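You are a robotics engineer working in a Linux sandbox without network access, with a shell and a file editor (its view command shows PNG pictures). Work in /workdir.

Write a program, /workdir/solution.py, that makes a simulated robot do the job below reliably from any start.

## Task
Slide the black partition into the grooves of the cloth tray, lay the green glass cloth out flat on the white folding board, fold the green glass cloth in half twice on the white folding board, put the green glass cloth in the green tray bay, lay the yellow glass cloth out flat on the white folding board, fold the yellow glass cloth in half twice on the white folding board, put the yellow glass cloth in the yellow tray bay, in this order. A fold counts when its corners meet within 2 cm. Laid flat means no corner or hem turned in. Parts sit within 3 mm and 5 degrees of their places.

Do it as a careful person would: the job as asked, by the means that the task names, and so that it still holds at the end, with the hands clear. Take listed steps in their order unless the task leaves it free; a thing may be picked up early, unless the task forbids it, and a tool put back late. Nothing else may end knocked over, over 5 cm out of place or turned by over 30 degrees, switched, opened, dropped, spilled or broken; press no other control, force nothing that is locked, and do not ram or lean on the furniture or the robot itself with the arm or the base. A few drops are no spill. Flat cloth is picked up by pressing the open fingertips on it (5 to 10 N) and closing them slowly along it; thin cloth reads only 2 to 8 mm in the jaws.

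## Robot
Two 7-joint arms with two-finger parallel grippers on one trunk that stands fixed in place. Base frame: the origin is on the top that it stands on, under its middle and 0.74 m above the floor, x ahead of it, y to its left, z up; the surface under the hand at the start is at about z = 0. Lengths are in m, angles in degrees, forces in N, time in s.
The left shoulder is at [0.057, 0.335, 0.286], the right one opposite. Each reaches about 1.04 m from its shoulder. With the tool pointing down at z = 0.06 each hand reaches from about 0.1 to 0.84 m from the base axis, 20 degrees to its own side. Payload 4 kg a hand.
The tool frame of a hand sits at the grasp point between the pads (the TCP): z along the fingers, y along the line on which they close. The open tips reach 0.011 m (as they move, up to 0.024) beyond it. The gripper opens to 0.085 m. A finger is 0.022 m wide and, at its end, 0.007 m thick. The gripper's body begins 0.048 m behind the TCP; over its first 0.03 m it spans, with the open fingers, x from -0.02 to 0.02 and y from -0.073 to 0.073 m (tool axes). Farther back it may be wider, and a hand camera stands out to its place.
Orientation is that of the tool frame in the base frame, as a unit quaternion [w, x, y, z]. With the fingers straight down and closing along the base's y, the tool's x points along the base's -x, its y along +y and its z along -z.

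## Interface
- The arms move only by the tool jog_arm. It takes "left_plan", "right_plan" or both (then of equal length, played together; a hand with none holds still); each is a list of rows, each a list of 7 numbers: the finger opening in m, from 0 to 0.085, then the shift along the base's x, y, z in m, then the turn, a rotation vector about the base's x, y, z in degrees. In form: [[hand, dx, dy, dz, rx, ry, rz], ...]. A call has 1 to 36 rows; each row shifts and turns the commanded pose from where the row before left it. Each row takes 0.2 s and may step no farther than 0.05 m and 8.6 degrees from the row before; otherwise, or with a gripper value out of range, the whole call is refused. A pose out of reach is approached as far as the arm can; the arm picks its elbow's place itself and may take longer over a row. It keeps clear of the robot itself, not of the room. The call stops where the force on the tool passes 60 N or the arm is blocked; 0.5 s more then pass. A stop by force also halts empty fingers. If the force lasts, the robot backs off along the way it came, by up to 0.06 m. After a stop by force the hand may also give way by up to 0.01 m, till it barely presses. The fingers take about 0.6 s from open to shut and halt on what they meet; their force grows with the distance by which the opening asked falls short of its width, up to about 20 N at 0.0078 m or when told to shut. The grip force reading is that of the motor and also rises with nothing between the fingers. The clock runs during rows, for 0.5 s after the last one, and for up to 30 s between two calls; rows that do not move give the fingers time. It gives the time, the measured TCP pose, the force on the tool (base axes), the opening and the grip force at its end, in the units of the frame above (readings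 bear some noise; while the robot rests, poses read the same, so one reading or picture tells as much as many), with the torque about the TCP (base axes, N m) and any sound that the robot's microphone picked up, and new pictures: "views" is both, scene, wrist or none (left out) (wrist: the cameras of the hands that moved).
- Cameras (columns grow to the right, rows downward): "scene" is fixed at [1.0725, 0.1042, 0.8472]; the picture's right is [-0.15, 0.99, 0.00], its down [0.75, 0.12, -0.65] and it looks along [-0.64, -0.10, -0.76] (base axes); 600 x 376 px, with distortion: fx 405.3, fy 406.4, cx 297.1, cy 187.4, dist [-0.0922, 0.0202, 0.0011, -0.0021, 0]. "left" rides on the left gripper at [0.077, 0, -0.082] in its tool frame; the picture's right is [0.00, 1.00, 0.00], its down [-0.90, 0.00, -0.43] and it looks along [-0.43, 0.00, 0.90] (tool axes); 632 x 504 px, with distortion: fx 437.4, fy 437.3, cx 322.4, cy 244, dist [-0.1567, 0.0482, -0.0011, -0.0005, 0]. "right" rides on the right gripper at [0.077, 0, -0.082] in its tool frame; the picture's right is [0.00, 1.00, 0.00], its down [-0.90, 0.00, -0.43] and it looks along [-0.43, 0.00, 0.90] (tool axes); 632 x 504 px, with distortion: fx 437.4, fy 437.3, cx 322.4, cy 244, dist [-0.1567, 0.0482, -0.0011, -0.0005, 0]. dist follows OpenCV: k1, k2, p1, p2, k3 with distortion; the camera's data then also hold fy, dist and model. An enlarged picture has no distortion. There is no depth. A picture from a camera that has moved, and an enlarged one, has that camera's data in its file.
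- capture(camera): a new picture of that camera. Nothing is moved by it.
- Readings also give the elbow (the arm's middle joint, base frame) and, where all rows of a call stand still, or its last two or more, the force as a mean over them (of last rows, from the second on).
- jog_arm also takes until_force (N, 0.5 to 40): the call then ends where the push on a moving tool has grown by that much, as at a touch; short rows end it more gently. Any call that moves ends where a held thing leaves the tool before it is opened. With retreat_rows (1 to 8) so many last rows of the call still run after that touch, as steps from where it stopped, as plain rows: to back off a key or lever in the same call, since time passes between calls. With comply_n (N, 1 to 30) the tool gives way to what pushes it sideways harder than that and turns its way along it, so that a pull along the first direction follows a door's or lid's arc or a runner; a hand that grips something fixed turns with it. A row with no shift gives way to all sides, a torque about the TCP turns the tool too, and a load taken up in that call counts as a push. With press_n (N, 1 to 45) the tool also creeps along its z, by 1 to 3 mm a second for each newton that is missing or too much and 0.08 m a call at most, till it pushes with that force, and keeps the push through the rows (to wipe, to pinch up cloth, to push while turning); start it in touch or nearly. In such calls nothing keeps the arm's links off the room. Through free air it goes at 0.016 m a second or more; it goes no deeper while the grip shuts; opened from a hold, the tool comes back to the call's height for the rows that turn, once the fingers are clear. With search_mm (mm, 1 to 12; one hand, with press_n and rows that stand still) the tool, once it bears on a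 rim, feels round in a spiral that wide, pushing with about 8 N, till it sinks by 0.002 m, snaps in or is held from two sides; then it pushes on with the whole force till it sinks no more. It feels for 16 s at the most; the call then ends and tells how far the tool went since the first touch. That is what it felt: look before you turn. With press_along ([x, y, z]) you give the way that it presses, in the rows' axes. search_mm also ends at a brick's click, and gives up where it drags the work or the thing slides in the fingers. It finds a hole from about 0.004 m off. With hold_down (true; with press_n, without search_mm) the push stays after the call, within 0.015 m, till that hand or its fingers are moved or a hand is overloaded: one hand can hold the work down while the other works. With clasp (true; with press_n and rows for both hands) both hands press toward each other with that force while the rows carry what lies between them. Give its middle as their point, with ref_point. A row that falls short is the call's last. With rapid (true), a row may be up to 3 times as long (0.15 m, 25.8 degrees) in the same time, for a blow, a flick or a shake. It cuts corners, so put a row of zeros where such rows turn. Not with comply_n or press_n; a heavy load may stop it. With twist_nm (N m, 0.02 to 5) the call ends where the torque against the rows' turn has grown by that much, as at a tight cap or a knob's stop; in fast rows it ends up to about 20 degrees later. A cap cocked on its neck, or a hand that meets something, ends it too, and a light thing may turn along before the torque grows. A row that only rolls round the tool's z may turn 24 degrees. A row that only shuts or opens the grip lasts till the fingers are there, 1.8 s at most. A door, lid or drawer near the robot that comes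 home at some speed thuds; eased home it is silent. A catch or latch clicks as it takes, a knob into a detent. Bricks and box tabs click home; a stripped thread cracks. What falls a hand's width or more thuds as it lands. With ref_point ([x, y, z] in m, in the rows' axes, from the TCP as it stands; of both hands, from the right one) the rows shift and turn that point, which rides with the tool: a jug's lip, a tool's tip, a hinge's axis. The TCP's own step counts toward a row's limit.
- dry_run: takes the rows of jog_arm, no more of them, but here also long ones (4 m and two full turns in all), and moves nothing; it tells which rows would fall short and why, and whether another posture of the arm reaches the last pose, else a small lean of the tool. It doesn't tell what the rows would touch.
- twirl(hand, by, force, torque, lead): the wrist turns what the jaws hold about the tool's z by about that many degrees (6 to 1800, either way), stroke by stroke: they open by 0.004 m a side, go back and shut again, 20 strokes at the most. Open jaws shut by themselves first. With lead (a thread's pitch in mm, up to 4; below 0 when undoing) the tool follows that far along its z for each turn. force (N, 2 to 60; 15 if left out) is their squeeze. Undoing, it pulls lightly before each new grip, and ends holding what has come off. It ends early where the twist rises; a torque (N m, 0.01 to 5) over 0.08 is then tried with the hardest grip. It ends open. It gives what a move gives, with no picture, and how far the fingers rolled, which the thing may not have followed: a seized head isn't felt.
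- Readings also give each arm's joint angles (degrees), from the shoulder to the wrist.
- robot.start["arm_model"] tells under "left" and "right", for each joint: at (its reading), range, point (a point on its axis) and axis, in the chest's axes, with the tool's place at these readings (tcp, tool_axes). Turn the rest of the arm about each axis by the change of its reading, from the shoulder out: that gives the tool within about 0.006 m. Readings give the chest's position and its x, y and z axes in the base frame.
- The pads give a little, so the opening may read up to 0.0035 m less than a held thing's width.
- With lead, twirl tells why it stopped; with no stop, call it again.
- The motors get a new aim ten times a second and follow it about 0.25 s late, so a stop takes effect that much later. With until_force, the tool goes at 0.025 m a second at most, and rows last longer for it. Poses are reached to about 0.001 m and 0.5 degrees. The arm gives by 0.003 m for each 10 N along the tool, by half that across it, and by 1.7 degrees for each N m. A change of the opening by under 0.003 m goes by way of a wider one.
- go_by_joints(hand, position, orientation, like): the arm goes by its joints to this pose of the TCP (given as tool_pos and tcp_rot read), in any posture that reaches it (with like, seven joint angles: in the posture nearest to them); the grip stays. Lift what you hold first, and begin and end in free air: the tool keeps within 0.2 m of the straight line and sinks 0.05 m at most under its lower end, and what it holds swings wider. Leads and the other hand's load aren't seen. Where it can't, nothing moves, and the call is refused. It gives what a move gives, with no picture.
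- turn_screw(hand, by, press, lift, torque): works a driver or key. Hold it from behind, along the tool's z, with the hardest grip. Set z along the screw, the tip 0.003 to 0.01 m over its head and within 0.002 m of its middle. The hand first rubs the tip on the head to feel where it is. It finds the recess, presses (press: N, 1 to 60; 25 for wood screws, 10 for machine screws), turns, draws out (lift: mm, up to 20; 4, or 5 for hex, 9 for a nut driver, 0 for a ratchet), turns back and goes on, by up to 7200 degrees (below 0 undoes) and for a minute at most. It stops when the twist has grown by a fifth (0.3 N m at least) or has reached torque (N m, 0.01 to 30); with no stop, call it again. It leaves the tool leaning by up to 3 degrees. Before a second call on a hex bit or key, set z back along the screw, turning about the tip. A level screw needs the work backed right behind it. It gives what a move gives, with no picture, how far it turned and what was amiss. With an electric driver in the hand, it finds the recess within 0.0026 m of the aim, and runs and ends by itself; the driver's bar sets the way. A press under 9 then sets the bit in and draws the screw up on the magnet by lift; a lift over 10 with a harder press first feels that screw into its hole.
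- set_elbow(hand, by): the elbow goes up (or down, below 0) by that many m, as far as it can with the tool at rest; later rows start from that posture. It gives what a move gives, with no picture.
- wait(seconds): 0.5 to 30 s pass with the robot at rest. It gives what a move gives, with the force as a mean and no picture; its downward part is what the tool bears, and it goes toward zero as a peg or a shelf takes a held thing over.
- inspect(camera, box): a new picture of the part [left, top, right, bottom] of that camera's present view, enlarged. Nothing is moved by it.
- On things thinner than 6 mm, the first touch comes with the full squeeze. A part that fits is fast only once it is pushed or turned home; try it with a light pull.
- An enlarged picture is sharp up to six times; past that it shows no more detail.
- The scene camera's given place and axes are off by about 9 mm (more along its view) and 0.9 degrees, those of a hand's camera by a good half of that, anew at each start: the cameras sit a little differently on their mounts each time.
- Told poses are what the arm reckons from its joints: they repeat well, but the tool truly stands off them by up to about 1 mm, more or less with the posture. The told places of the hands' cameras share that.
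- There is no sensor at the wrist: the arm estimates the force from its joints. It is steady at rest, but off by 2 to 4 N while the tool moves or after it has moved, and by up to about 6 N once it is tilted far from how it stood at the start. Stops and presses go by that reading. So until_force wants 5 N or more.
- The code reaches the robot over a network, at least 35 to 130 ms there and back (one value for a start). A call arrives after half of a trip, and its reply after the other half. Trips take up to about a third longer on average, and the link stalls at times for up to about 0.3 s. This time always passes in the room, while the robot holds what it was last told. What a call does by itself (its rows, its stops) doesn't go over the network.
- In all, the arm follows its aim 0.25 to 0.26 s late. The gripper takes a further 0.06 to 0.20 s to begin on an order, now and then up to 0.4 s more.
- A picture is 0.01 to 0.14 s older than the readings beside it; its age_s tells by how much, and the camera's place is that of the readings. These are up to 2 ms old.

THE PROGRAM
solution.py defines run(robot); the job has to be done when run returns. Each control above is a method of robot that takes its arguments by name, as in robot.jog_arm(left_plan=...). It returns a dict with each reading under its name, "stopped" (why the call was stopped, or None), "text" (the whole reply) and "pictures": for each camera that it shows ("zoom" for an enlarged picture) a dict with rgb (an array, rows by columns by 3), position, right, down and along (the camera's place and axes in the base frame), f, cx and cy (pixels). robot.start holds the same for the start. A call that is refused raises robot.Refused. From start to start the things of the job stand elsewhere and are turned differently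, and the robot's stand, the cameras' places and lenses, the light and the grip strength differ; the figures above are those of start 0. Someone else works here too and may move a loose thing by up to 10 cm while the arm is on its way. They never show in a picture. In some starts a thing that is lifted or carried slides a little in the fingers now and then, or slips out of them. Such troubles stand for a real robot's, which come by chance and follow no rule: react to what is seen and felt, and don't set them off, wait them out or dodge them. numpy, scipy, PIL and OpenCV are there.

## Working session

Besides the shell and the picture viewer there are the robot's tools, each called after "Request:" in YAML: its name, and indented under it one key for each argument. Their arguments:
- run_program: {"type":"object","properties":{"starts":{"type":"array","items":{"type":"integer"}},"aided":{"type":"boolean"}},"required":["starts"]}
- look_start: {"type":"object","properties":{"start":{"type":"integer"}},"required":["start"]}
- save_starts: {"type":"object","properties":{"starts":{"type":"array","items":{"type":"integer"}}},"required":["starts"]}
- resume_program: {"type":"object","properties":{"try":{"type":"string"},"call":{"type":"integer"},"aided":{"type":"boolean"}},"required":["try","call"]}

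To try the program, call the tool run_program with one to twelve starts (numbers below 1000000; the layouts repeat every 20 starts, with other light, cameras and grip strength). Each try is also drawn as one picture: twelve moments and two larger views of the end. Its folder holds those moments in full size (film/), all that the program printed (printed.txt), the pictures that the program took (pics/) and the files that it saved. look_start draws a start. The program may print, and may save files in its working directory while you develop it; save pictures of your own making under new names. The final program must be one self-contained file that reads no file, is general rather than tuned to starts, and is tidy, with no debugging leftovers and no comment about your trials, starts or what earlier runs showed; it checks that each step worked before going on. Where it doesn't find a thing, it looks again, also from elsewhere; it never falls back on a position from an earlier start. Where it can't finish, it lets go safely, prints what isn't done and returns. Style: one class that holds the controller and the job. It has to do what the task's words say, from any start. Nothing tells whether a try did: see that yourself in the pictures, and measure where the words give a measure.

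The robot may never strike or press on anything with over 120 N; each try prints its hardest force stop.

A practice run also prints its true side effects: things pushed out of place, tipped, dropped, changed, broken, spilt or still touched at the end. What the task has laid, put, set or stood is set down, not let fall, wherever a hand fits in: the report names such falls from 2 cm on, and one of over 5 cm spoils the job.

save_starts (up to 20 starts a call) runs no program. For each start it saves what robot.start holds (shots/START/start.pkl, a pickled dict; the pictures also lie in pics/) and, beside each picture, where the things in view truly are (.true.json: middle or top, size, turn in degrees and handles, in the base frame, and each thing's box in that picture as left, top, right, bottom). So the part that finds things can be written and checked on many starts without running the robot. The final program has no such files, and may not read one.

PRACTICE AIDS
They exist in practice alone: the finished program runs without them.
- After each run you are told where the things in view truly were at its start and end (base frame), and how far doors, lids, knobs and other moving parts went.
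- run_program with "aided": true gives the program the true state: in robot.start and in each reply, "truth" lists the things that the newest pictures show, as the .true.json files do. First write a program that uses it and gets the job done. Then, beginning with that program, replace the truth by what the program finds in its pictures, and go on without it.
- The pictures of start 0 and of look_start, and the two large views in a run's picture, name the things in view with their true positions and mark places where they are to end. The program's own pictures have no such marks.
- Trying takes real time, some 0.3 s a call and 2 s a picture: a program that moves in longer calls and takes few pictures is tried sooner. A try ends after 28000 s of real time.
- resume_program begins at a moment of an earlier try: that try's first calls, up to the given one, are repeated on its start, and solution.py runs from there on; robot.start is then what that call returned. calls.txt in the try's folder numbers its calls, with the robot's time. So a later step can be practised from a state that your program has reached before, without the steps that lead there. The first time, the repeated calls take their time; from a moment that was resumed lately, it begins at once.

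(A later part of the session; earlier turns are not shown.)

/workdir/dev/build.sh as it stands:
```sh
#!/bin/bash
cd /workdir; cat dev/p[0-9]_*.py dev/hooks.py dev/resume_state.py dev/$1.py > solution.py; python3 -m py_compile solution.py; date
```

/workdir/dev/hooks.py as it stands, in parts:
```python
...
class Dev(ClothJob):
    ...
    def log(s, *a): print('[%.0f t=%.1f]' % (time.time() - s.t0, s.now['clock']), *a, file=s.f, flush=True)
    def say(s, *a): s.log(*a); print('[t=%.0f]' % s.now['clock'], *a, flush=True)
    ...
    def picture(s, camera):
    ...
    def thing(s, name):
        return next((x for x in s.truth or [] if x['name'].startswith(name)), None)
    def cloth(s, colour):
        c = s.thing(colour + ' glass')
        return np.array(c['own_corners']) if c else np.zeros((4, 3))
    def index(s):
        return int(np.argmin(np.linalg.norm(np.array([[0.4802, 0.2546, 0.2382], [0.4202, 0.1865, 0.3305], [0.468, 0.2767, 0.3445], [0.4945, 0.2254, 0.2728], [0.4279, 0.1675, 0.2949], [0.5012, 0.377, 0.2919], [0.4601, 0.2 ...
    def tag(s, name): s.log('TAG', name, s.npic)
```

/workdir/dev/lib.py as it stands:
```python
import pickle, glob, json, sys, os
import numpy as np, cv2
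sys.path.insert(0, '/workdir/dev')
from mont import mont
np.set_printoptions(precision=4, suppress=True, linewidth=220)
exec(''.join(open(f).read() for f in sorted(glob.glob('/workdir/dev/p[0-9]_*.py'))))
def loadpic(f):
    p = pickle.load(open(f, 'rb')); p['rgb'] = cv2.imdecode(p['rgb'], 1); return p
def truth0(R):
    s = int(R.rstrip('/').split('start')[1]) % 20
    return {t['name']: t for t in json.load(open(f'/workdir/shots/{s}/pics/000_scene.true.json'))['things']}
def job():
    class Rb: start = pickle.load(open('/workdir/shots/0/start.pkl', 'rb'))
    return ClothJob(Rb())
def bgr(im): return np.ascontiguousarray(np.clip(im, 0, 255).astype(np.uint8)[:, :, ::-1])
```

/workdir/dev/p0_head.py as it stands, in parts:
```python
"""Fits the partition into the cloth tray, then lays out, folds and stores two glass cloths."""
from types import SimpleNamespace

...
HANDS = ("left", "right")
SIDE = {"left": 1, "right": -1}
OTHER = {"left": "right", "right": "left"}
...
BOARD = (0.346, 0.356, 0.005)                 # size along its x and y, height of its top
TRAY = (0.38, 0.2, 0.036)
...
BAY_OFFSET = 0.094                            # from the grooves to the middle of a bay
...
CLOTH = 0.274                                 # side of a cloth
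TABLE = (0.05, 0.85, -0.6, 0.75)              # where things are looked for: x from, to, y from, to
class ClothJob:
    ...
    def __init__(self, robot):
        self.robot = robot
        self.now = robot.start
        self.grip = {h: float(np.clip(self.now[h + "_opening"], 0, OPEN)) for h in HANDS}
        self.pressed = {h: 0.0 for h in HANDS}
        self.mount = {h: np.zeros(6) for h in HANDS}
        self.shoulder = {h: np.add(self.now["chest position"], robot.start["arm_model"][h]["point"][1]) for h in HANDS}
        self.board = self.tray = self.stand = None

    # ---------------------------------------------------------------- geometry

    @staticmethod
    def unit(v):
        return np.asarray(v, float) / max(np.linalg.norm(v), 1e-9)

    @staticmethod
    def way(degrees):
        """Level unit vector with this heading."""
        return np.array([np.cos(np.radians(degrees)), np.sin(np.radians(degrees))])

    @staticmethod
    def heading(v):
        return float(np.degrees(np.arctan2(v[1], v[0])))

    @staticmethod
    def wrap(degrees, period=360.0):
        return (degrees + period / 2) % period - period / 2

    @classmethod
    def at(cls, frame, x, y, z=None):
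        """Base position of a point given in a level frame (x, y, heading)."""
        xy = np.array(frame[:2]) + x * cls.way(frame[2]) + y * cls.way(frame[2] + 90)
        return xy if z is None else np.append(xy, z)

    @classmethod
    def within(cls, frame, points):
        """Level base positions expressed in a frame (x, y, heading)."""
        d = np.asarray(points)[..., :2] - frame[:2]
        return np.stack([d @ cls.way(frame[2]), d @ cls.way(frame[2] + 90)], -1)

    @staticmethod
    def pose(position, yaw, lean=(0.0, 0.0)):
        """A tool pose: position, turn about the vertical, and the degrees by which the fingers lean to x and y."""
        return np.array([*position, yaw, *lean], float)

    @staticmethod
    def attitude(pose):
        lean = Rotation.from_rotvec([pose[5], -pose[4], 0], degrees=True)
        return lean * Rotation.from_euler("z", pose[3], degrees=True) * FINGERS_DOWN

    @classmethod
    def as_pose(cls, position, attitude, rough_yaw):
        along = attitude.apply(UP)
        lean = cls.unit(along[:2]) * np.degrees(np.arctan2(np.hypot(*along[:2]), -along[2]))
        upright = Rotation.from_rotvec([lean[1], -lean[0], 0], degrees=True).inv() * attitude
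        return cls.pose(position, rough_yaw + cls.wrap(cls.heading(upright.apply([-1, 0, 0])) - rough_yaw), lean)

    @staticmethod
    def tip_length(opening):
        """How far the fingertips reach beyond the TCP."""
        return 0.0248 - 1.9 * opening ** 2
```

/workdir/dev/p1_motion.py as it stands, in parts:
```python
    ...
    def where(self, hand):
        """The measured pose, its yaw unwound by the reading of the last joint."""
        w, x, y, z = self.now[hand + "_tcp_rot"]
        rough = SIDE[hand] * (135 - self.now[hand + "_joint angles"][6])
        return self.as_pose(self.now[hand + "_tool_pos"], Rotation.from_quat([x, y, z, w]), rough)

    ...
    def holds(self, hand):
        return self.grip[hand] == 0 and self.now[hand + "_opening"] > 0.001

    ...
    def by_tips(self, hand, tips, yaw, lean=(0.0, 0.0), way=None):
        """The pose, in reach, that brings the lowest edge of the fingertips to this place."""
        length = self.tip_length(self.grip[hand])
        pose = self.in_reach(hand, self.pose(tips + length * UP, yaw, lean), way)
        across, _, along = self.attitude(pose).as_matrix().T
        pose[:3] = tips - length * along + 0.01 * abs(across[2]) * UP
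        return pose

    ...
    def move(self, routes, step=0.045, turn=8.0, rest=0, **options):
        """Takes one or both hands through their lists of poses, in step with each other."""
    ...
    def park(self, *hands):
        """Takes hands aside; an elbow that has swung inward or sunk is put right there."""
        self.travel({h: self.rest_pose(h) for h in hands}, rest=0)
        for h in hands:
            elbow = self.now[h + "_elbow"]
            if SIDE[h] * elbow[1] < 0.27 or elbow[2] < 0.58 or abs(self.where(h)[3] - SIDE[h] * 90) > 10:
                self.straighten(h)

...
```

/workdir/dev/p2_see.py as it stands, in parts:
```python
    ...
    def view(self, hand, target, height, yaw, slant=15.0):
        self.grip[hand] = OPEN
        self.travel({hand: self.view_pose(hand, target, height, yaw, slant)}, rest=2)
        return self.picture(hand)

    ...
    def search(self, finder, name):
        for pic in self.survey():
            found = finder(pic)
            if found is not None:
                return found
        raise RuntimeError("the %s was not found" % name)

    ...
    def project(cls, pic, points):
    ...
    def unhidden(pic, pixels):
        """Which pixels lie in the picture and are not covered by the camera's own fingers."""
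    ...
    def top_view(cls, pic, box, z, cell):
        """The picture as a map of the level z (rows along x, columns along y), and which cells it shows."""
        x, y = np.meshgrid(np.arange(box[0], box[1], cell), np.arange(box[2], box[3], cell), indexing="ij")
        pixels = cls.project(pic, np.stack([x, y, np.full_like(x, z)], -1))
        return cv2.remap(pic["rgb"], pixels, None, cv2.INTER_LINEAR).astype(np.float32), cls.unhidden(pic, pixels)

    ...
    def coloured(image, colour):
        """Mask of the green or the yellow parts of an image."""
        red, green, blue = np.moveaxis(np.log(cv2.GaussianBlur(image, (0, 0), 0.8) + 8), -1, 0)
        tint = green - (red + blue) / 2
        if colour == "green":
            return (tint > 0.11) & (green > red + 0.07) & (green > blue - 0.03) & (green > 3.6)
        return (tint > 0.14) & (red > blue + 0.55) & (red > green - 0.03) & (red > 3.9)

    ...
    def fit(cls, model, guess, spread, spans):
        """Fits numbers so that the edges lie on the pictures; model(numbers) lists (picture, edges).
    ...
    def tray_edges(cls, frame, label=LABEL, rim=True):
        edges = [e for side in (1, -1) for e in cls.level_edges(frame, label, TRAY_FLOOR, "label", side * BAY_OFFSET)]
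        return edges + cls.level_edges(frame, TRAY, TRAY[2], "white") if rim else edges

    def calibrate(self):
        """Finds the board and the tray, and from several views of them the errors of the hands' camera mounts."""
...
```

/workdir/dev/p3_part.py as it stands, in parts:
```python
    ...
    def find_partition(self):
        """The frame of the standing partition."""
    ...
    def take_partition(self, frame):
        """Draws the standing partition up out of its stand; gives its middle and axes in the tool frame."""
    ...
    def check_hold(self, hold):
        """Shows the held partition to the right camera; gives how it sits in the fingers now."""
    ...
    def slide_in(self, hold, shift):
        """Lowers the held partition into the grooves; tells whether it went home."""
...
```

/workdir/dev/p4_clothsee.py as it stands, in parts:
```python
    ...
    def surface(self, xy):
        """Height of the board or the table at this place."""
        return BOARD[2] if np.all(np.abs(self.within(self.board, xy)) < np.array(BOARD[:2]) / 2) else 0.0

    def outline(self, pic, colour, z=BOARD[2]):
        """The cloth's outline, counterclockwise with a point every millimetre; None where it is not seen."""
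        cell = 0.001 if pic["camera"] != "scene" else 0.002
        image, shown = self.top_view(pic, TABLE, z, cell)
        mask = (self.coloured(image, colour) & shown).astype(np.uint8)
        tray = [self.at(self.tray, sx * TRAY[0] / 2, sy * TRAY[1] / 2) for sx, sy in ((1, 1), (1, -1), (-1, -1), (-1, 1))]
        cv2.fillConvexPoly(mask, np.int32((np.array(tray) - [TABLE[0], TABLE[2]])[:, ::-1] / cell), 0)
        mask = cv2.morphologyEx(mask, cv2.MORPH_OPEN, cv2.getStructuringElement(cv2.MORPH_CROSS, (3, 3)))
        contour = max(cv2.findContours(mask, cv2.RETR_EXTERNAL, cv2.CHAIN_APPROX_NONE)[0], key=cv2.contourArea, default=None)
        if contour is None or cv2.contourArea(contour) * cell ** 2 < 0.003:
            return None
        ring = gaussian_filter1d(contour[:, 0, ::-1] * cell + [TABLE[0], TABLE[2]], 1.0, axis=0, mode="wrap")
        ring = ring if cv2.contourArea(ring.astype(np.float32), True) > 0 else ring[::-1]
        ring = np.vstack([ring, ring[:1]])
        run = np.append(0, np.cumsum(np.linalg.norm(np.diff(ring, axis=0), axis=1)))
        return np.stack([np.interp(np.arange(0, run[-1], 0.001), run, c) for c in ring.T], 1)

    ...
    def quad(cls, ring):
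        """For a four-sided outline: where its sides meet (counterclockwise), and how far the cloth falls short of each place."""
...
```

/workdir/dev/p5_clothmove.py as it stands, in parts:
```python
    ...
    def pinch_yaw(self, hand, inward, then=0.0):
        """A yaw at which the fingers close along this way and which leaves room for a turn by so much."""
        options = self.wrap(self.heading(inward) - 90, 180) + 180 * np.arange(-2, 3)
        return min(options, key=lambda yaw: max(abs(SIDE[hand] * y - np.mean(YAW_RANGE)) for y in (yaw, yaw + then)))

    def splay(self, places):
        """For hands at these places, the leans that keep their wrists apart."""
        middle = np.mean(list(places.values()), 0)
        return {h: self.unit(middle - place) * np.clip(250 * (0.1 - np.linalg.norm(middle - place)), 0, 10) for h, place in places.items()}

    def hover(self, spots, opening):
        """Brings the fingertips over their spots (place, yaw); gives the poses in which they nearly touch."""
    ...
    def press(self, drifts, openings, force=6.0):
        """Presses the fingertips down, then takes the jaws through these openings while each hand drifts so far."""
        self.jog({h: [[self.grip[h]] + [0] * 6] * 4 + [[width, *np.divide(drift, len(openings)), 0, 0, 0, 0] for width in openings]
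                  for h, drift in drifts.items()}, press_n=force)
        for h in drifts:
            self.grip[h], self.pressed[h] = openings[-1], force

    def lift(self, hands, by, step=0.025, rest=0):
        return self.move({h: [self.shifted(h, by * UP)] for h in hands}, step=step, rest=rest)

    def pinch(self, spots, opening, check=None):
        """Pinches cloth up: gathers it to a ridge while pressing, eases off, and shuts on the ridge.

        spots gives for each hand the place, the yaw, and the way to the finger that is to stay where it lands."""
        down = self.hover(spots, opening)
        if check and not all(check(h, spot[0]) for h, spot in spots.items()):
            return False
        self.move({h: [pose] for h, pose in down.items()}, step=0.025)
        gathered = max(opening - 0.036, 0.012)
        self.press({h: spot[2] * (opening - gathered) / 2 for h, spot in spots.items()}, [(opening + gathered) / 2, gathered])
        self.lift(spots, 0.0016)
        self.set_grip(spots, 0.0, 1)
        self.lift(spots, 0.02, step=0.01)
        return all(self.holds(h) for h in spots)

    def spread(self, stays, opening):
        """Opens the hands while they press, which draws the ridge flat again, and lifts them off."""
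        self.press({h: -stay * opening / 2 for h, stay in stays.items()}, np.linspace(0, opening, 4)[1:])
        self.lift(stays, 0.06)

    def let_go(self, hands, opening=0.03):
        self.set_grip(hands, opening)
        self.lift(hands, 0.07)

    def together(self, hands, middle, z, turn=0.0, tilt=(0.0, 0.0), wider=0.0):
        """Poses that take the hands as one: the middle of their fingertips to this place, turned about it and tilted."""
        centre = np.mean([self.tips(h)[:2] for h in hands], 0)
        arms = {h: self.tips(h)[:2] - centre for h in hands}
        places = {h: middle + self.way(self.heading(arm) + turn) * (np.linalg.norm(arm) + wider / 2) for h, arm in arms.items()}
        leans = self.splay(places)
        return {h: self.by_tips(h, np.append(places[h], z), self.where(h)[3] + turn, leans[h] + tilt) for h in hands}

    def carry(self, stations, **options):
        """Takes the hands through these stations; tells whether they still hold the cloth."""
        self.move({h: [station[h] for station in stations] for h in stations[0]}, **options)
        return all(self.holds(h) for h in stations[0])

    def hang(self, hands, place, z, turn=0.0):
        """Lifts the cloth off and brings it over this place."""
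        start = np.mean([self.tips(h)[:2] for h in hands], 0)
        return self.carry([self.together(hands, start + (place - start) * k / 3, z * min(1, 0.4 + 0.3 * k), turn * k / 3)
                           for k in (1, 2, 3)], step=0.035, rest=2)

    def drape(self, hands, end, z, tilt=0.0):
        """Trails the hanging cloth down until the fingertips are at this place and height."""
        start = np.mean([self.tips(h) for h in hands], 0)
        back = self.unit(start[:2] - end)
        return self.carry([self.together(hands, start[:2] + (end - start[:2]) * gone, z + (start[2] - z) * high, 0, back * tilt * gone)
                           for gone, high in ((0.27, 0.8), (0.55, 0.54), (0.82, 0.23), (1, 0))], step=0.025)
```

View /workdir/pics/m.png

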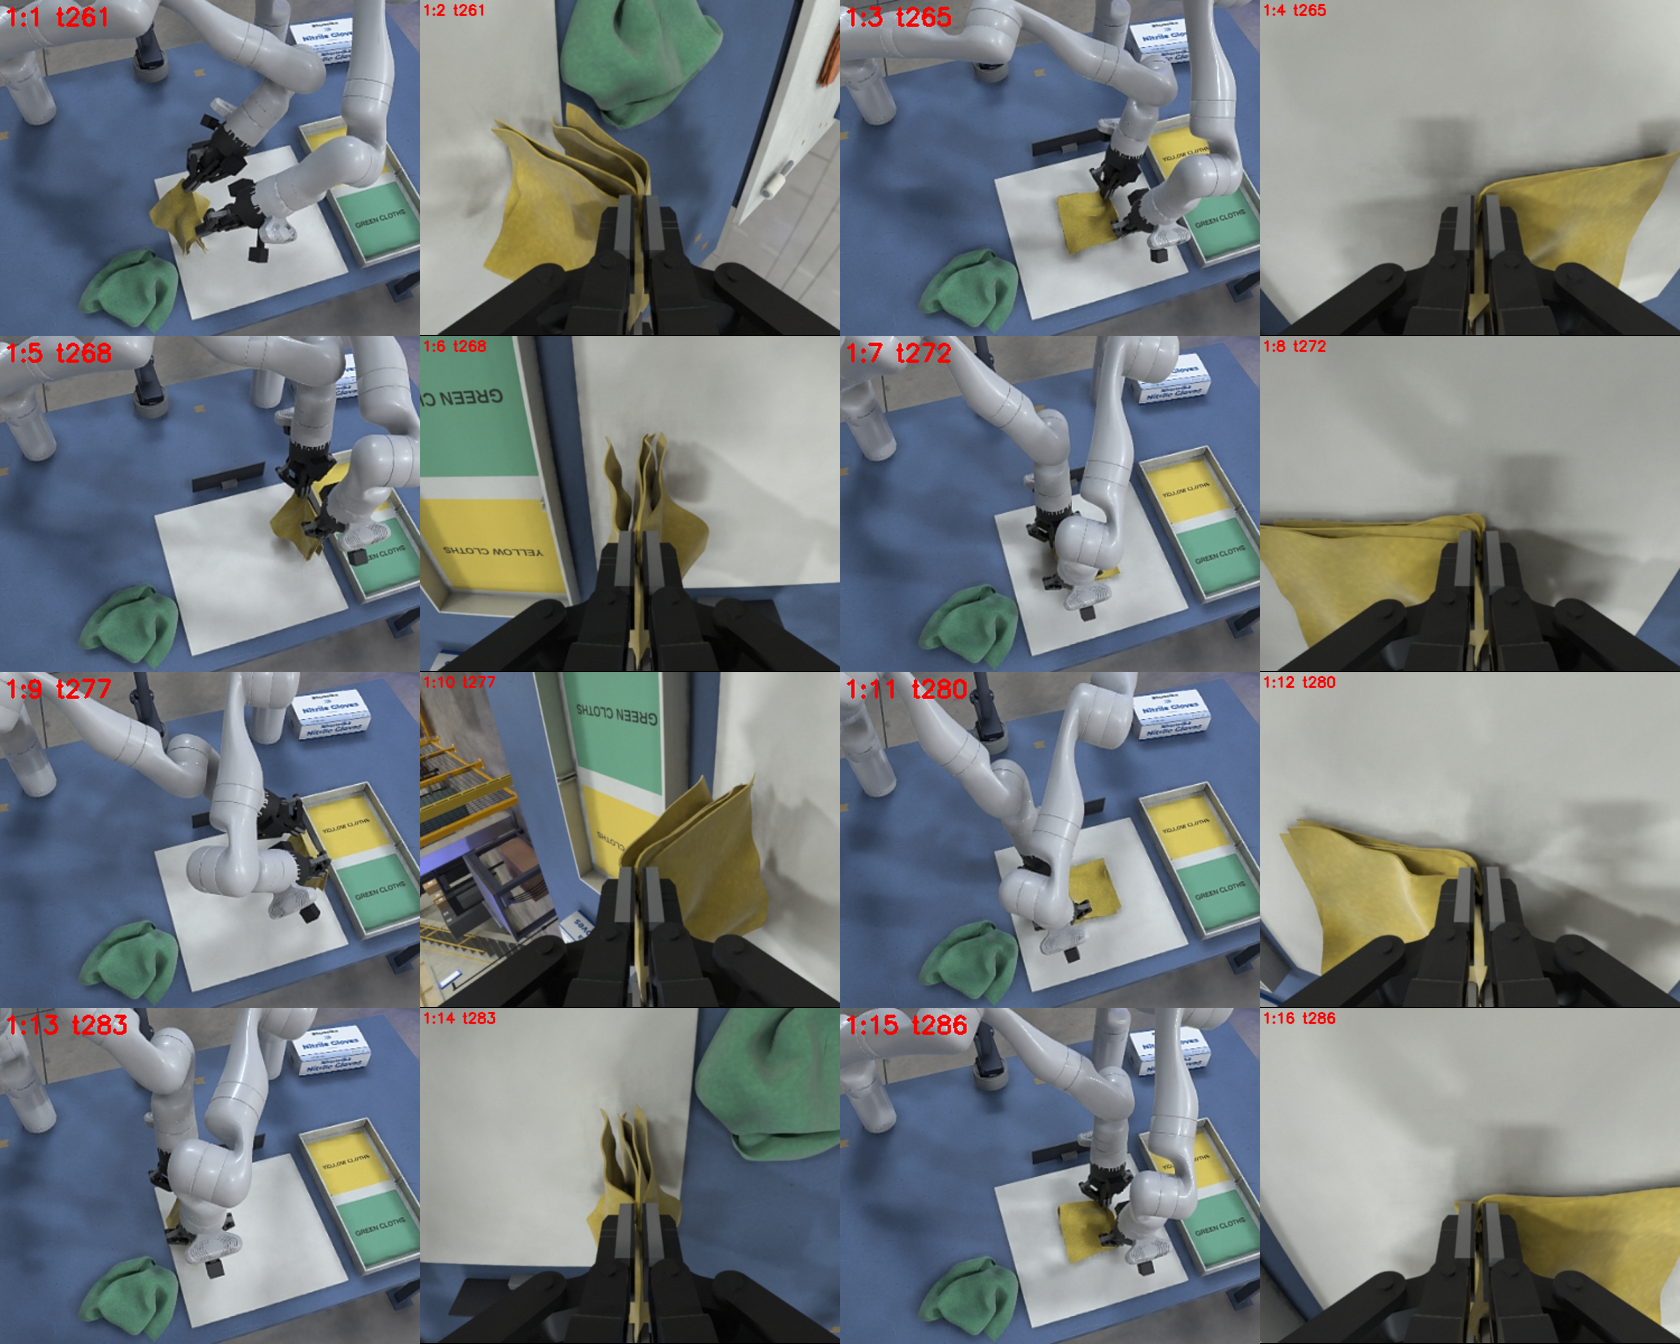

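```bash
cd /workdir/dev; python3 - <<'EOF'
s = open('p4_clothsee.py').read()
a, b = s.index("    def outline("), s.index("        mask = cv2.morphologyEx(mask, cv2.MORPH_OPEN")
s = s[:a] + '''    @staticmethod
    def filled(polygon, box, cell, shape):
        """The cells of a map that this polygon covers."""
        return cv2.fillPoly(np.zeros(shape, np.uint8), [np.int32(np.round((np.array(polygon) - [box[0], box[2]])[:, ::-1] / cell))], 1) > 0

    def cloth_map(self, pic, colour, box, z, cell):
        """Maps of where the picture shows this cloth, and of where it could show it; the tray is left out."""
        image, shown = self.top_view(pic, box, z, cell)
        tray = [self.at(self.tray, sx * TRAY[0] / 2, sy * TRAY[1] / 2) for sx, sy in ((1, 1), (1, -1), (-1, -1), (-1, 1))]
        shown &= ~self.filled(tray, box, cell, shown.shape)
        return self.coloured(image, colour) & shown, shown

    def outline(self, pic, colour, z=BOARD[2] + 0.0015):
        """The cloth's outline, counterclockwise with a point every millimetre; None where it is not seen."""
        cell = 0.001 if pic["camera"] != "scene" else 0.002
        mask = self.cloth_map(pic, colour, TABLE, z, cell)[0].astype(np.uint8)
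''' + s[b:]
s += '''    @staticmethod
    def cover(ring):
        """The share of a whole cloth's area that lies within this outline."""
        return cv2.contourArea(ring.astype(np.float32)) / CLOTH ** 2

    def in_view(self, pic, points, margin=0.006):
        """Which of these places the picture shows together with their surroundings."""
        around = np.asarray(points)[:, None] + margin * np.array([[1, 0], [0, 1], [-1, 0], [0, -1]])
        return self.unhidden(pic, self.project(pic, np.concatenate([around, np.full_like(around[..., :1], BOARD[2])], -1))).all(1)

    def sight(self, pic, colour, centre):
        """What a picture shows of the cloth near this place: its outline, its corners, and whether that is all of it."""
        ring = self.outline(pic, colour, self.surface(centre) + 0.0015)
        if ring is None:
            return None
        return SimpleNamespace(colour=colour, ring=ring, centre=(ring.min(0) + ring.max(0)) / 2, cover=self.cover(ring),
                               corners=[c for c in self.corners(ring) if self.in_view(pic, [c.tip], 0.012)[0]],
                               whole=self.in_view(pic, ring).all())

    def find_cloth(self, colour, near=None):
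        """Looks at the whole cloth with a hand's camera, starting where it is thought to be."""
        seen = None
        for _ in range(5):
            if near is None:
                self.park(*HANDS)
                near = self.search(lambda pic: self.outline(pic, colour), colour + " cloth").mean(0)
            on_board = self.within(self.board, near)[1] > -BOARD[1] / 2
            hand = "left" if on_board else "right"
            self.park(OTHER[hand])
            seen = self.sight(self.view(hand, near, 0.5 if on_board else 0.38, SIDE[hand] * 5, 21 if on_board else 17), colour, near)
            if seen and seen.whole:
                break
            near = seen.centre if seen else None
        if seen is None:
            raise RuntimeError("the %s cloth was not found" % colour)
        return seen

    def agreement(self, hand, place, seen):
        """The share of the surroundings of this place that the hand's camera shows as they were seen before."""
        box = (place[0] - 0.06, place[0] + 0.06, place[1] - 0.06, place[1] + 0.06)
        mask, shown = self.cloth_map(self.picture(hand), seen.colour, box, self.surface(place) + 0.0015, 0.002)
        expected = self.filled(seen.ring, box, 0.002, mask.shape) & shown
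        return (mask & expected).sum() / max((mask | expected).sum(), 1)

    def lopsidedness(self, hand, colour, inward):
        """By how much the cloth reaches farther to one side of the ridge that this hand holds than to the other."""
        tips, pic = self.tips(hand)[:2], self.picture(hand)
        out = np.arange(-0.15, 0.1505, 0.001)
        lines = tips + np.linspace(0.012, 0.028, 9)[:, None, None] * inward + out[:, None] * self.way(self.heading(inward) + 90)
        pixels = self.project(pic, np.concatenate([lines, np.full_like(lines[..., :1], BOARD[2] + 0.002)], -1))
        on_cloth = out[self.coloured(cv2.remap(pic["rgb"], pixels, None, cv2.INTER_LINEAR).astype(np.float32), colour).mean(0) > 0.5]
        return abs(on_cloth.min() + on_cloth.max()) if len(on_cloth) else CLOTH

'''
open('p4_clothsee.py', 'w').write(s)
s = open('p5_clothmove.py').read()
s = s.replace('''    def pinch(self, spots, opening, check=None):''', '''    def pinch(self, spots, opening, seen):''').replace('''        if check and not all(check(h, spot[0]) for h, spot in spots.items()):
            return False
''', '''        if any(self.agreement(h, spot[0], seen) < 0.5 for h, spot in spots.items()):
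            return False
''').replace('''        self.lift(spots, 0.02, step=0.01)
        return all(self.holds(h) for h in spots)
''', '''        self.lift(spots, 0.02, step=0.01)
        self.gripped.update({h: (opening, self.heading(spot[2]) - spot[1] if spot[2].any() else None) for h, spot in spots.items()})
        return all(self.holds(h) for h in spots)
''')
a, b = s.index("    def spread("), s.index("    def let_go(")
s = s[:a] + '''    def put_down(self, hands=HANDS):
        """Sets down what these hands hold, and opens them while they press, which draws their ridges flat again."""
        hands = [h for h in hands if self.holds(h)]
        if not hands:
            return
        down, drifts = {}, {}
        for h in hands:
            place, yaw, (opening, stay) = self.tips(h)[:2], self.where(h)[3], self.gripped[h]
            down[h] = [self.by_tips(h, np.append(place, self.surface(place) + 0.004), yaw,
                                    self.splay({k: self.tips(k)[:2] for k in hands})[h], self.way(yaw))]
            drifts[h] = np.zeros(2) if stay is None else -self.way(yaw + stay) * (opening / 2 + 0.002)
        self.move(down, step=0.02)
        self.press(drifts, np.linspace(0, max(self.gripped[h][0] for h in hands) + 0.004, 4)[1:])
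        self.lift(hands, 0.06)

''' + s[b:]
s = s.replace('''    def splay(self''', '''    def has_room(self, hand, place, yaw, opening):
        """Whether the hand reaches this place and its fingers, so far open, come down clear of the tray and the stand."""
        pose = self.by_tips(hand, np.append(place, 0.005), yaw, way=self.way(yaw))
        span = place + np.linspace(-1, 1, 7)[:, None] * (opening / 2 + 0.015) * self.way(yaw + 90)
        beyond = [(np.abs(self.within(frame, span)) - np.array(size[:2]) / 2).max(1).min() for frame, size in ((self.tray, TRAY), (self.stand, STAND))]
        return np.hypot(*pose[4:]) < 28 and min(beyond) > 0.016 and place[0] > 0.17 and SIDE[hand] * place[1] > -0.22

    def splay(self''')
open('p5_clothmove.py', 'w').write(s)
s = open('p0_head.py').read()
s = s.replace("CLOTH = ", "STAND = (0.03, 0.04)\nCLOTH = ").replace("        self.mount = {", "        self.gripped = {h: (0.04, None) for h in HANDS}\n        self.mount = {")
open('p0_head.py', 'w').write(s)
EOF
cat > p6_flat.py <<'EOF'
    # ---------------------------------------------------------------- laying a cloth flat

    def corner_spot(self, hand, corner, turn=0.0, inset=0.036):
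        """Where and how a hand pinches this corner: along its diagonal, with both fingers on the cloth."""
        return corner.tip + inset * corner.inward, self.pinch_yaw(hand, corner.inward, turn), corner.inward

    def take_corner(self, hand, corner, seen, turn, inset=0.036):
        spot = self.corner_spot(hand, corner, turn, inset)
        return self.has_room(hand, *spot[:2], 0.044) and self.pinch({hand: spot}, inset + 0.008, seen)

    def trail(self, hand):
        """Hangs the cloth from one hand and trails it down across the board to that hand's side."""
        side, yaw = SIDE[hand], self.where(hand)[3]
        wanted = self.board[2] - side * 90 - self.gripped[hand][1]
        goal = min(self.wrap(wanted) + 360 * np.arange(-1, 2), key=lambda y: abs(side * y - 150))
        end = self.at(self.board, 0, 0.13 if hand == "left" else -0.225)
        return (self.hang([hand], end - side * 0.38 * self.way(self.board[2] + 90), 0.365, side * np.clip(side * goal, 50, 220) - yaw)
                and self.drape([hand], end, 0.012))

    def lay(self, start_x, end_x, y, z, span=0.0):
        """Hangs the cloth from both hands, at least this far apart, and trails it down along the board's x."""
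        apart = (self.tips("left") - self.tips("right"))[:2]
        top = self.at(self.board, start_x, y)
        held = self.hang(HANDS, top, z, self.wrap(self.board[2] + 90 - self.heading(apart)))
        if held and span > np.linalg.norm(apart):
            held = self.carry([self.together(HANDS, top, z, wider=min(span - np.linalg.norm(apart), 0.06))], step=0.005, until_force=6)
        return held and self.drape(HANDS, self.at(self.board, end_x, y), 0.012)

    def lay_by_corners(self, sense):
        """Lays the cloth, held at two neighbouring corners, down on the middle of the board."""
        if self.lay(-sense * 0.21, sense * 0.098, 0, 0.27, 0.196):
            self.drape(HANDS, self.at(self.board, sense * 0.1, 0), 0.01)
        self.put_down()

    def lay_by_pair(self, seen, shun):
        """Takes the two best neighbouring corners and lays the cloth out by them; tells whether there were any."""
        options = []
        for a, b in itertools.permutations([c for c in seen.corners if c.merit > 0.25], 2):
            hem = b.tip - a.tip
            if 0.235 < np.linalg.norm(hem) < 0.29 and min(a.legs[0] @ self.unit(hem), -b.legs[1] @ self.unit(hem)) > 0.9:
                for sense, ends in ((-1, (a, b)), (1, (b, a))):
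                    turn = self.wrap(self.board[2] + sense * 90 - self.heading(hem))
                    spots = {h: self.corner_spot(h, c, turn) for h, c in zip(HANDS, ends)}
                    if abs(turn) < 110 and all(self.has_room(h, *spot[:2], 0.044) for h, spot in spots.items()):
                        options.append((a.merit * b.merit - abs(turn) / 300 - 0.5 * (sense == shun), sense, spots))
        if not options:
            return None
        _, sense, spots = max(options, key=lambda option: option[0])
        if self.pinch(spots, 0.044, seen):
            self.lay_by_corners(sense)
        self.put_down()
        return sense

    def open_out(self, holder, seen, tail):
        """With one corner held and the opposite one trailing, gets hold of a neighbouring corner and lays the cloth out."""
        free = OTHER[holder]
        leg = int(np.argmax(tail.legs @ self.way(self.board[2])))
        along = int(1000 * np.clip(tail.lengths[leg] - 0.04, 0.06, 0.1)) + np.array([-20, 20])
        ends = seen.ring[(tail.index + (1, -1)[leg] * along) % len(seen.ring)]
        inward = self.way(self.heading(ends[1] - ends[0]) + (90, -90)[leg])
        spot = ends.mean(0) + 0.012 * inward, self.pinch_yaw(free, self.unit(ends[1] - ends[0])), np.zeros(2)
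        if not (self.has_room(free, *spot[:2], 0.052) and self.pinch({free: spot}, 0.052, seen)
                and self.lay(-0.15, 0.125, SIDE[holder] * 0.015, 0.26)):
            return
        self.put_down([free])
        held = self.tips(holder)[:2]
        expected = held + 0.235 * self.way(self.board[2] - SIDE[holder] * 152)
        seen = self.sight(self.view(free, expected + 0.03 * self.way(self.board[2]), 0.32, SIDE[free] * 5), seen.colour, expected)
        for corner in seen.corners if seen else []:
            self.log("apex", corner.tip - expected, corner.merit, np.linalg.norm(corner.tip - held), (corner.legs @ self.unit(held - corner.tip)).max())
            if corner.merit > 0.2 and np.linalg.norm(corner.tip - expected) < 0.08 and 0.19 < np.linalg.norm(corner.tip - held) < 0.255:
                if self.take_corner(free, corner, seen, SIDE[holder] * 55):
                    self.lay_by_corners(-1)
                return

    def unfurl(self, seen, skip):
        """Trails the cloth by one corner after another until it hangs from a single one, then opens it out."""
        options = [(hand, c) for c in seen.corners for hand in HANDS
                   if (hand == "left") == (self.within(self.board, c.tip)[1] > 0)
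                   and self.has_room(hand, *self.corner_spot(hand, c, self.wrap(-SIDE[hand] * 90 - self.heading(c.inward)))[:2], 0.044)]
        if not options:
            return self.draw_in(seen)
        hand, corner = options[skip % len(options)]
        for count in range(4):
            turn = self.wrap(self.board[2] - SIDE[hand] * 90 - self.heading(corner.inward))
            if not (self.take_corner(hand, corner, seen, turn, self.first_inset if seen.cover < 0.45 and not count else 0.036) and self.trail(hand)):
                break
            held, free = self.tips(hand)[:2], OTHER[hand]
            middle = held - SIDE[hand] * 0.25 * self.way(self.board[2] + 90)
            seen = self.sight(self.view(free, middle, 0.36, SIDE[free] * 5, 17), seen.colour, middle)
            if not (seen and seen.corners):
                break
            corner = max(seen.corners, key=lambda c: (c.merit + 0.05) * np.exp(np.linalg.norm(c.tip - held) / 0.04))
            self.say("tail", hand, round(np.linalg.norm(corner.tip - held), 3), corner.lengths, round(corner.merit, 2))
            if np.linalg.norm(corner.tip - held) > 0.285 and corner.merit > 0.3:
                self.open_out(hand, seen, corner)
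                break
            self.put_down([hand])
            self.park(hand)
            hand = free
        self.put_down()

    def draw_in(self, seen):
        """Pinches a cloth that shows no corner to take hold of, and trails it onto the board."""
        hand = "left" if self.within(self.board, seen.centre)[1] > 0 else "right"
        for point in sorted(seen.ring[::20], key=lambda p: np.linalg.norm(p - self.board[:2])):
            inward = self.unit(seen.centre - point)
            spot = point + 0.04 * inward, self.pinch_yaw(hand, inward), inward
            if self.has_room(hand, *spot[:2], 0.052):
                if self.pinch({hand: spot}, 0.052, seen):
                    self.trail(hand)
                return self.put_down()
        raise RuntimeError("the %s cloth lies out of reach" % seen.colour)

    def square(self, seen):
        """The quad's corners (far right, far left, near left, near right), how far each is blunted, and the sides."""
        tips, short = self.quad(seen.ring)
        first = int(np.argmax(self.within(self.board, tips) @ [1, -1]))
        tips, short = np.roll(tips, -first, 0), np.roll(short, -first)
        return tips, short, np.linalg.norm(np.roll(tips, -1, 0) - tips, axis=1)

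    def stroke(self, tips, short, sense):
        """Smooths the far or the near corners: one finger holds the cloth while the other draws the tip out."""
        middle, spots = tips.mean(0), {}
        for hand, k in zip(HANDS, (1, 0) if sense > 0 else (2, 3)):
            inward = self.unit(middle - tips[k])
            spots[hand] = tips[k] + (0.031 + min(short[k], 0.015) / 2) * inward, self.pinch_yaw(hand, inward), inward
        spots = {h: spot for h, spot in spots.items() if self.has_room(h, *spot[:2], 0.06)}
        if spots:
            self.move({h: [pose] for h, pose in self.hover(spots, 0.034).items()}, step=0.025)
            self.press({h: -0.013 * spot[2] for h, spot in spots.items()}, [0.046, 0.058], 7)
            self.lift(spots, 0.04)

    def drag(self, tips, sense):
        """Pulls the cloth a little way by its far or its near corners, which draws out wrinkles and sets it straight."""
        spots, drifts = {}, {}
        centre = self.within(self.board, tips).mean(0)
        for hand, k in zip(HANDS, (1, 0) if sense > 0 else (2, 3)):
            spots[hand] = tips[k] + 0.035 * self.unit(tips.mean(0) - tips[k]), SIDE[hand] * 90
            goal = self.at(self.board, sense * (0.112 + max(sense * centre[0] + 0.018, 0.0)), SIDE[hand] * 0.1135)
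            drifts[hand] = goal - spots[hand][0]
        if all(self.has_room(h, *spot, 0.0) for h, spot in spots.items()):
            self.move({h: [pose] for h, pose in self.hover(spots, 0.0).items()}, step=0.025)
            self.press(drifts, [0.0] * 8, 5)
            self.lift(HANDS, 0.04)

    def lay_flat(self, colour, near=None):
        """Works on the cloth until it lies flat on the board; gives what was seen of it last."""
        laid, stale, touched, stroked, shun = False, 0, 0, set(), 1
        for _ in range(30):
            seen = self.find_cloth(colour, near)
            near = self.board[:2]
            tips, short, sides = self.square(seen)
            local = self.within(self.board, tips)
            skew = abs(np.linalg.norm(tips[0] - tips[2]) - np.linalg.norm(tips[1] - tips[3]))
            self.report(seen, tips, short, sides, skew)
            if seen.cover > 0.86 and sides.min() > 0.235 and short.max() < 0.02 and touched < 5:
                touched += 1
                blunt = {1 if k < 2 else -1 for k in range(4) if short[k] > 0.005} | (self.must_stroke - stroked)
                taut = sides.min() > CLOTH - 0.009 and skew < 0.012 and seen.cover > 0.95 and np.abs(local).max() < 0.165
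                if taut and not blunt:
                    return seen
                if not taut:
                    self.drag(tips, -1 if local[:, 0].mean() > 0 else 1)
                    continue
                for sense in blunt:
                    self.stroke(tips, short, sense)
                stroked |= blunt
                continue
            touched, stroked = 0, set()
            sense = self.lay_by_pair(seen, shun) if seen.cover > 0.6 or (not laid and seen.cover > 0.45) else None
            laid = sense is not None
            if laid:
                shun = sense
            else:
                self.unfurl(seen, stale // 2)
                stale, shun = stale + 1, -1
        raise RuntimeError("the %s cloth could not be laid flat" % colour)

EOF
cat > p7_fold.py <<'EOF'
    # ---------------------------------------------------------------- folding and storing

    def crease(self, ring, a, b, insets):
        """Two places just inside the outline on the line that folds corner a onto corner b, and that line's heading."""
        frame = np.array([*(a + b) / 2, self.heading(b - a) + 90])
        local = self.within(frame, ring)
        on_line = local[np.abs(local[:, 1]) < 0.015, 0]
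        middle = (on_line.min() + on_line.max()) / 2
        return (self.at(frame, np.median(on_line[on_line > middle]) - insets[0], 0),
                self.at(frame, np.median(on_line[on_line < middle]) + insets[1], 0), frame[2])

    def take_crease(self, spots, seen, inward):
        """Pinches a ridge; tells whether it is held, with as much cloth on one side as on the other."""
        if self.pinch(spots, 0.052, seen) and self.lift(spots, 0.025, rest=1):
            off = [self.lopsidedness(h, seen.colour, inward[h]) for h in spots]
            self.say("lopsided", np.round(off, 3), [self.now[h + "_opening"] for h in spots])
            if max(off) < 0.014:
                return True
        self.put_down()
        return False

    def fold_once(self, seen, x):
        """Lifts the flat cloth by its middle line and trails it down, doubled, with its middle at this x of the board."""
        tips = self.square(seen)[0]
        left, right, heading = self.crease(seen.ring, (tips[2] + tips[3]) / 2, (tips[0] + tips[1]) / 2, (0.011, 0.011))
        across = self.unit((tips[1] + tips[2]) - (tips[0] + tips[3]))
        left, right = (left + across * 0 + self.way(heading - 90) * (((tips[1] + tips[2]) / 2 - left) @ self.way(heading - 90)),
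                       right + self.way(heading - 90) * (((tips[0] + tips[3]) / 2 - right) @ self.way(heading - 90)))
        heading = self.heading(left - right)
        spots = {"left": (left, heading, np.zeros(2)), "right": (right, heading - 180, np.zeros(2))}
        if not self.take_crease(spots, seen, {h: -SIDE[h] * self.way(heading) for h in HANDS}):
            return False
        if (self.hang(HANDS, self.at(self.board, self.fold1_start, 0), 0.155, self.board[2] + 90 - heading)
                and self.drape(HANDS, self.at(self.board, x - 0.05, 0), 0.011, self.tilt1)):
            self.let_go(HANDS, 0.026)
            return True
        self.put_down()
        return False

    def fold_twice(self, seen, x):
        """Lifts the doubled cloth by its middle and trails it down toward the tray."""
        tips = self.square(seen)[0]
        far, near, heading = self.crease(seen.ring, tips[1], tips[0], (0.014, 0.02))
        if self.two_hands:
            spots = {"left": (far, heading + 180, np.zeros(2)), "right": (near, heading, np.zeros(2))}
        else:
            spots = {"left": ((far + near) / 2 + 0.01 * self.way(heading), heading + 180, np.zeros(2))}
        hands = list(spots)
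        if not self.take_crease(spots, seen, {h: -SIDE[h] * self.way(heading) * (1 if self.two_hands else -1) for h in hands}):
            return False
        P = lambda y, z, t: self.together(hands, self.at(self.board, x, y), z, 0, -t * self.way(self.board[2] + 90))
        y0, t = self.fold2_start, self.tilt2
        if self.hang(hands, self.at(self.board, x, y0), 0.165, self.board[2] - heading):
            self.note("hung")
            first = [P(y0, 0.15, 40), P(y0 + 0.012, 0.105, 40), P(y0 + 0.09, 0.095, 40)] if y0 < -0.18 else [P(y0, 0.15, 40), P(y0 + 0.05, 0.105, 40)]
            if self.carry(first + [P(-0.055, 0.065, max(t, 36)), P(0.0, 0.035, max(t, 30)), P(0.035, 0.016, t)], step=0.025):
                self.let_go(hands, 0.026)
                return True
        self.put_down()
        return False

    def locate_tray(self):
        """Measures the tray anew; it may have been moved."""
        for guess in (self.tray, None):
            guess = self.search(self.spot_tray, "cloth tray") if guess is None else guess
            self.park("right")
            pic = self.view("left", guess[:2], 0.4, 90, 14)
            frame, share = self.fit(lambda x: [(pic, self.tray_edges(x))], guess, np.array([0.05, 0.05, 10]), (0.012, 0.005, 0.002))
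            self.log("tray", frame - self.tray, share)
            if share > 0.4:
                self.tray = frame
                return
        raise RuntimeError("the tray could not be measured")

    def put_away(self, seen):
        """Takes the folded cloth at its spine and draws it over the tray's wall into its bay."""
        tips = self.square(seen)[0]
        inward = self.unit(tips[0] + tips[3] - tips[1] - tips[2])
        yaw = self.pinch_yaw("left", inward)
        if not self.pinch({"left": ((tips[1] + tips[2]) / 2 + self.spine_inset * inward, yaw, inward)}, 0.05, seen):
            self.put_down()
            return False
        self.note("spine")
        bay = BAY_OFFSET * (1 if seen.colour == "green" else -1)
        turn = self.wrap(self.tray[2] - 90 - self.heading(inward))
        P = lambda y, z, t=0: self.together(["left"], self.at(self.tray, bay, y), z, turn, -t * self.way(self.tray[2] + 90))
        if not self.carry([P(-0.19, 0.04), P(-0.14, 0.06, 15), P(-0.05, 0.058, 25), P(0.02, 0.035, 25), P(0.052, 0.016, 15)], step=0.02):
            return False
        self.let_go(["left"], 0.03)
        return True

EOF
sed -i 's/^from types import SimpleNamespace/import itertools\nfrom types import SimpleNamespace/' p0_head.py
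cat >> hooks.py <<'EOF'
    colour = 'green'
    def sight(s, pic, colour, centre):
        s.tag('look'); return super().sight(pic, colour, centre)
    def agreement(s, hand, place, seen):
        a = super().agreement(hand, place, seen); s.log('agreement', hand, round(a, 2)); s.tag('hover')
        if a < 0.65: s.say('low agreement', round(a, 2))
        return a
    def pinch(s, spots, opening, seen):
        ok = super().pinch(spots, opening, seen); s.log('pinch', ok, opening, [(h, s.now[h + '_opening']) for h in spots])
        if not ok: s.say('MISS', opening, [(h, s.now[h + '_opening']) for h in spots])
        return ok
    def lopsidedness(s, *a):
        r = super().lopsidedness(*a); s.tag('ridge'); return r
    def report(s, seen, tips, short, sides, skew):
        t = s.thing(seen.colour + ' glass') or {}
        s.say('state %.2f/%s' % (seen.cover, t.get('lies_open')), *([np.round(sides * 1000).astype(int), np.round(short * 1000).astype(int), int(skew * 1000)] if seen.cover > 0.8 else []))
    def note(s, name): s.picture('left'); s.tag(name); s.log(name, s.cloth(s.colour).tolist())
    def gaps(s, name):
        c = s.cloth(s.colour); d = np.linalg.norm(c[:, None] - c[None], axis=2)
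        if name == 'fold1':
            k = 1 + int(np.argmin(d[0, 1:])); r = [i for i in range(1, 4) if i != k]
            pairs = [sorted(p, key=lambda i: c[i, 2]) for p in ((0, k), r)]
            s.say(name, [np.round((c[b] - c[a]) * 1000).astype(int).tolist() for a, b in pairs])
        else:
            c = c[np.argsort(c[:, 2])]; s.say(name, 'max %.0f' % (d.max() * 1000), np.round((c - c.mean(0)) * 1000).astype(int).tolist())
EOF
cat > e24.py <<'EOF'
def run(robot):
    s = Dev(robot); i = s.index()
    s.first_inset = (0.036, 0.028)[i % 2]; s.must_stroke = ({1, -1}, set())[i // 6 % 2]
    s.fold1_start = (0.2, 0.14)[i // 2 % 2]; s.tilt1 = 30
    s.two_hands, s.fold2_start, s.tilt2 = ((True, -0.22, 20), (False, -0.22, 45), (True, -0.15, 20))[i % 3]; s.spine_inset = (0.012, 0.034)[i // 3 % 2]
    s.say('variant', i, s.first_inset, s.must_stroke, s.fold1_start, s.two_hands, s.fold2_start, s.spine_inset)
    s.calibrate(); s.stand = s.find_partition(); hold = s.check_hold(s.take_partition(s.stand))
    s.say('slid', s.slide_in(hold, 0)); s.let_go(['left'], 0.03)
    for colour in (('green',), ('yellow',))[i % 4 == 3]:
        s.colour = colour; x = 0.03
        for n in range(3):
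            seen = s.lay_flat(colour, s.board[:2] if n else None)
            if s.fold_once(seen, x): break
        else: return
        for n in range(3):
            seen = s.find_cloth(colour, s.board[:2]); s.gaps('fold1'); s.log(s.square(seen))
            if s.fold_twice(seen, x): break
        else: return
        s.locate_tray()
        for n in range(3):
            seen = s.find_cloth(colour, s.board[:2]); s.gaps('fold2'); s.log(s.square(seen))
            if s.put_away(seen): break
        s.view('left', s.at(s.tray, BAY_OFFSET * (1 if colour == 'green' else -1), 0), 0.3, 5); s.tag('look'); s.gaps('bay')
EOF
./build.sh e24; python3 - <<'EOF'
from lib import *
J = job(); p = loadpic('/workdir/runs/030_start1/p001.pkl'); J.board, J.tray = p['board'], p['tray']; J.stand = np.array([0.32, 0.13, 0])
seen = J.sight(p, 'yellow', J.board[:2]); print(seen.cover, seen.whole, J.square(seen))
t = J.square(seen)[0]; print(J.crease(seen.ring, (t[2]+t[3])/2, (t[0]+t[1])/2, (0.011, 0.011)))
for h, k in (('left', 1), ('right', 0), ('left', 2), ('right', 3)):
    c = min(seen.corners, key=lambda c: np.linalg.norm(c.tip - t[k])); sp = J.corner_spot(h, c); print(h, sp, J.has_room(h, *sp[:2], 0.044))
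p = loadpic('/workdir/runs/030_start1/p006.pkl'); seen = J.sight(p, 'yellow', J.board[:2]); t = J.square(seen)[0]; print(J.crease(seen.ring, t[1], t[0], (0.014, 0.02)))
for n, h, inw in ((2, 'left', [0, -1]), (3, 'right', [0, 1]), (8, 'left', [-1, 0]), (9, 'right', [1, 0])):
    p = loadpic('/workdir/runs/030_start1/p%03d.pkl' % n); J.picture = lambda c: p; J.where = lambda c: p['poses'][c]; J.grip = p['grip']; print(J.lopsidedness(h, 'yellow', np.array(inw, float)))
im = bgr(J.top_view(loadpic('/workdir/runs/030_start1/p001.pkl'), (0.27, 0.37, 0.05, 0.2), 0.01, 0.0005)[0]); cv2.imwrite('/workdir/pics/m.png', im)
EOF
```

```text
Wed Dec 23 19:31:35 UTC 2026
0.9766518153640242 True (array([[ 0.6913, -0.0484],
       [ 0.6926,  0.2228],
       [ 0.4215,  0.232 ],
       [ 0.4171, -0.0379]]), array([0.005 , 0.0003, 0.0031, 0.0015]), array([0.2712, 0.2712, 0.27  , 0.2744]))
(array([0.5603, 0.2223]), array([ 0.5513, -0.0292]), np.float64(87.93331419168707))
left (array([0.6667, 0.1999]), np.float64(132.06279974858577), array([-0.7424, -0.6699])) True
right (array([0.6667, 0.1999]), np.float64(-47.937200251414225), array([-0.7424, -0.6699])) False
left (array([0.4472, 0.2056]), np.float64(222.6605538664885), array([ 0.6777, -0.7354])) True
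right (array([ 0.4398, -0.0117]), np.float64(-219.9863108254637), array([0.6426, 0.7662])) True
(array([0.589 , 0.0991]), array([0.4868, 0.0977]), np.float64(0.8172231151301901))
0.0030000000000002802
0.0019999999999997242
0.003999999999999726
0.013000000000000289
```

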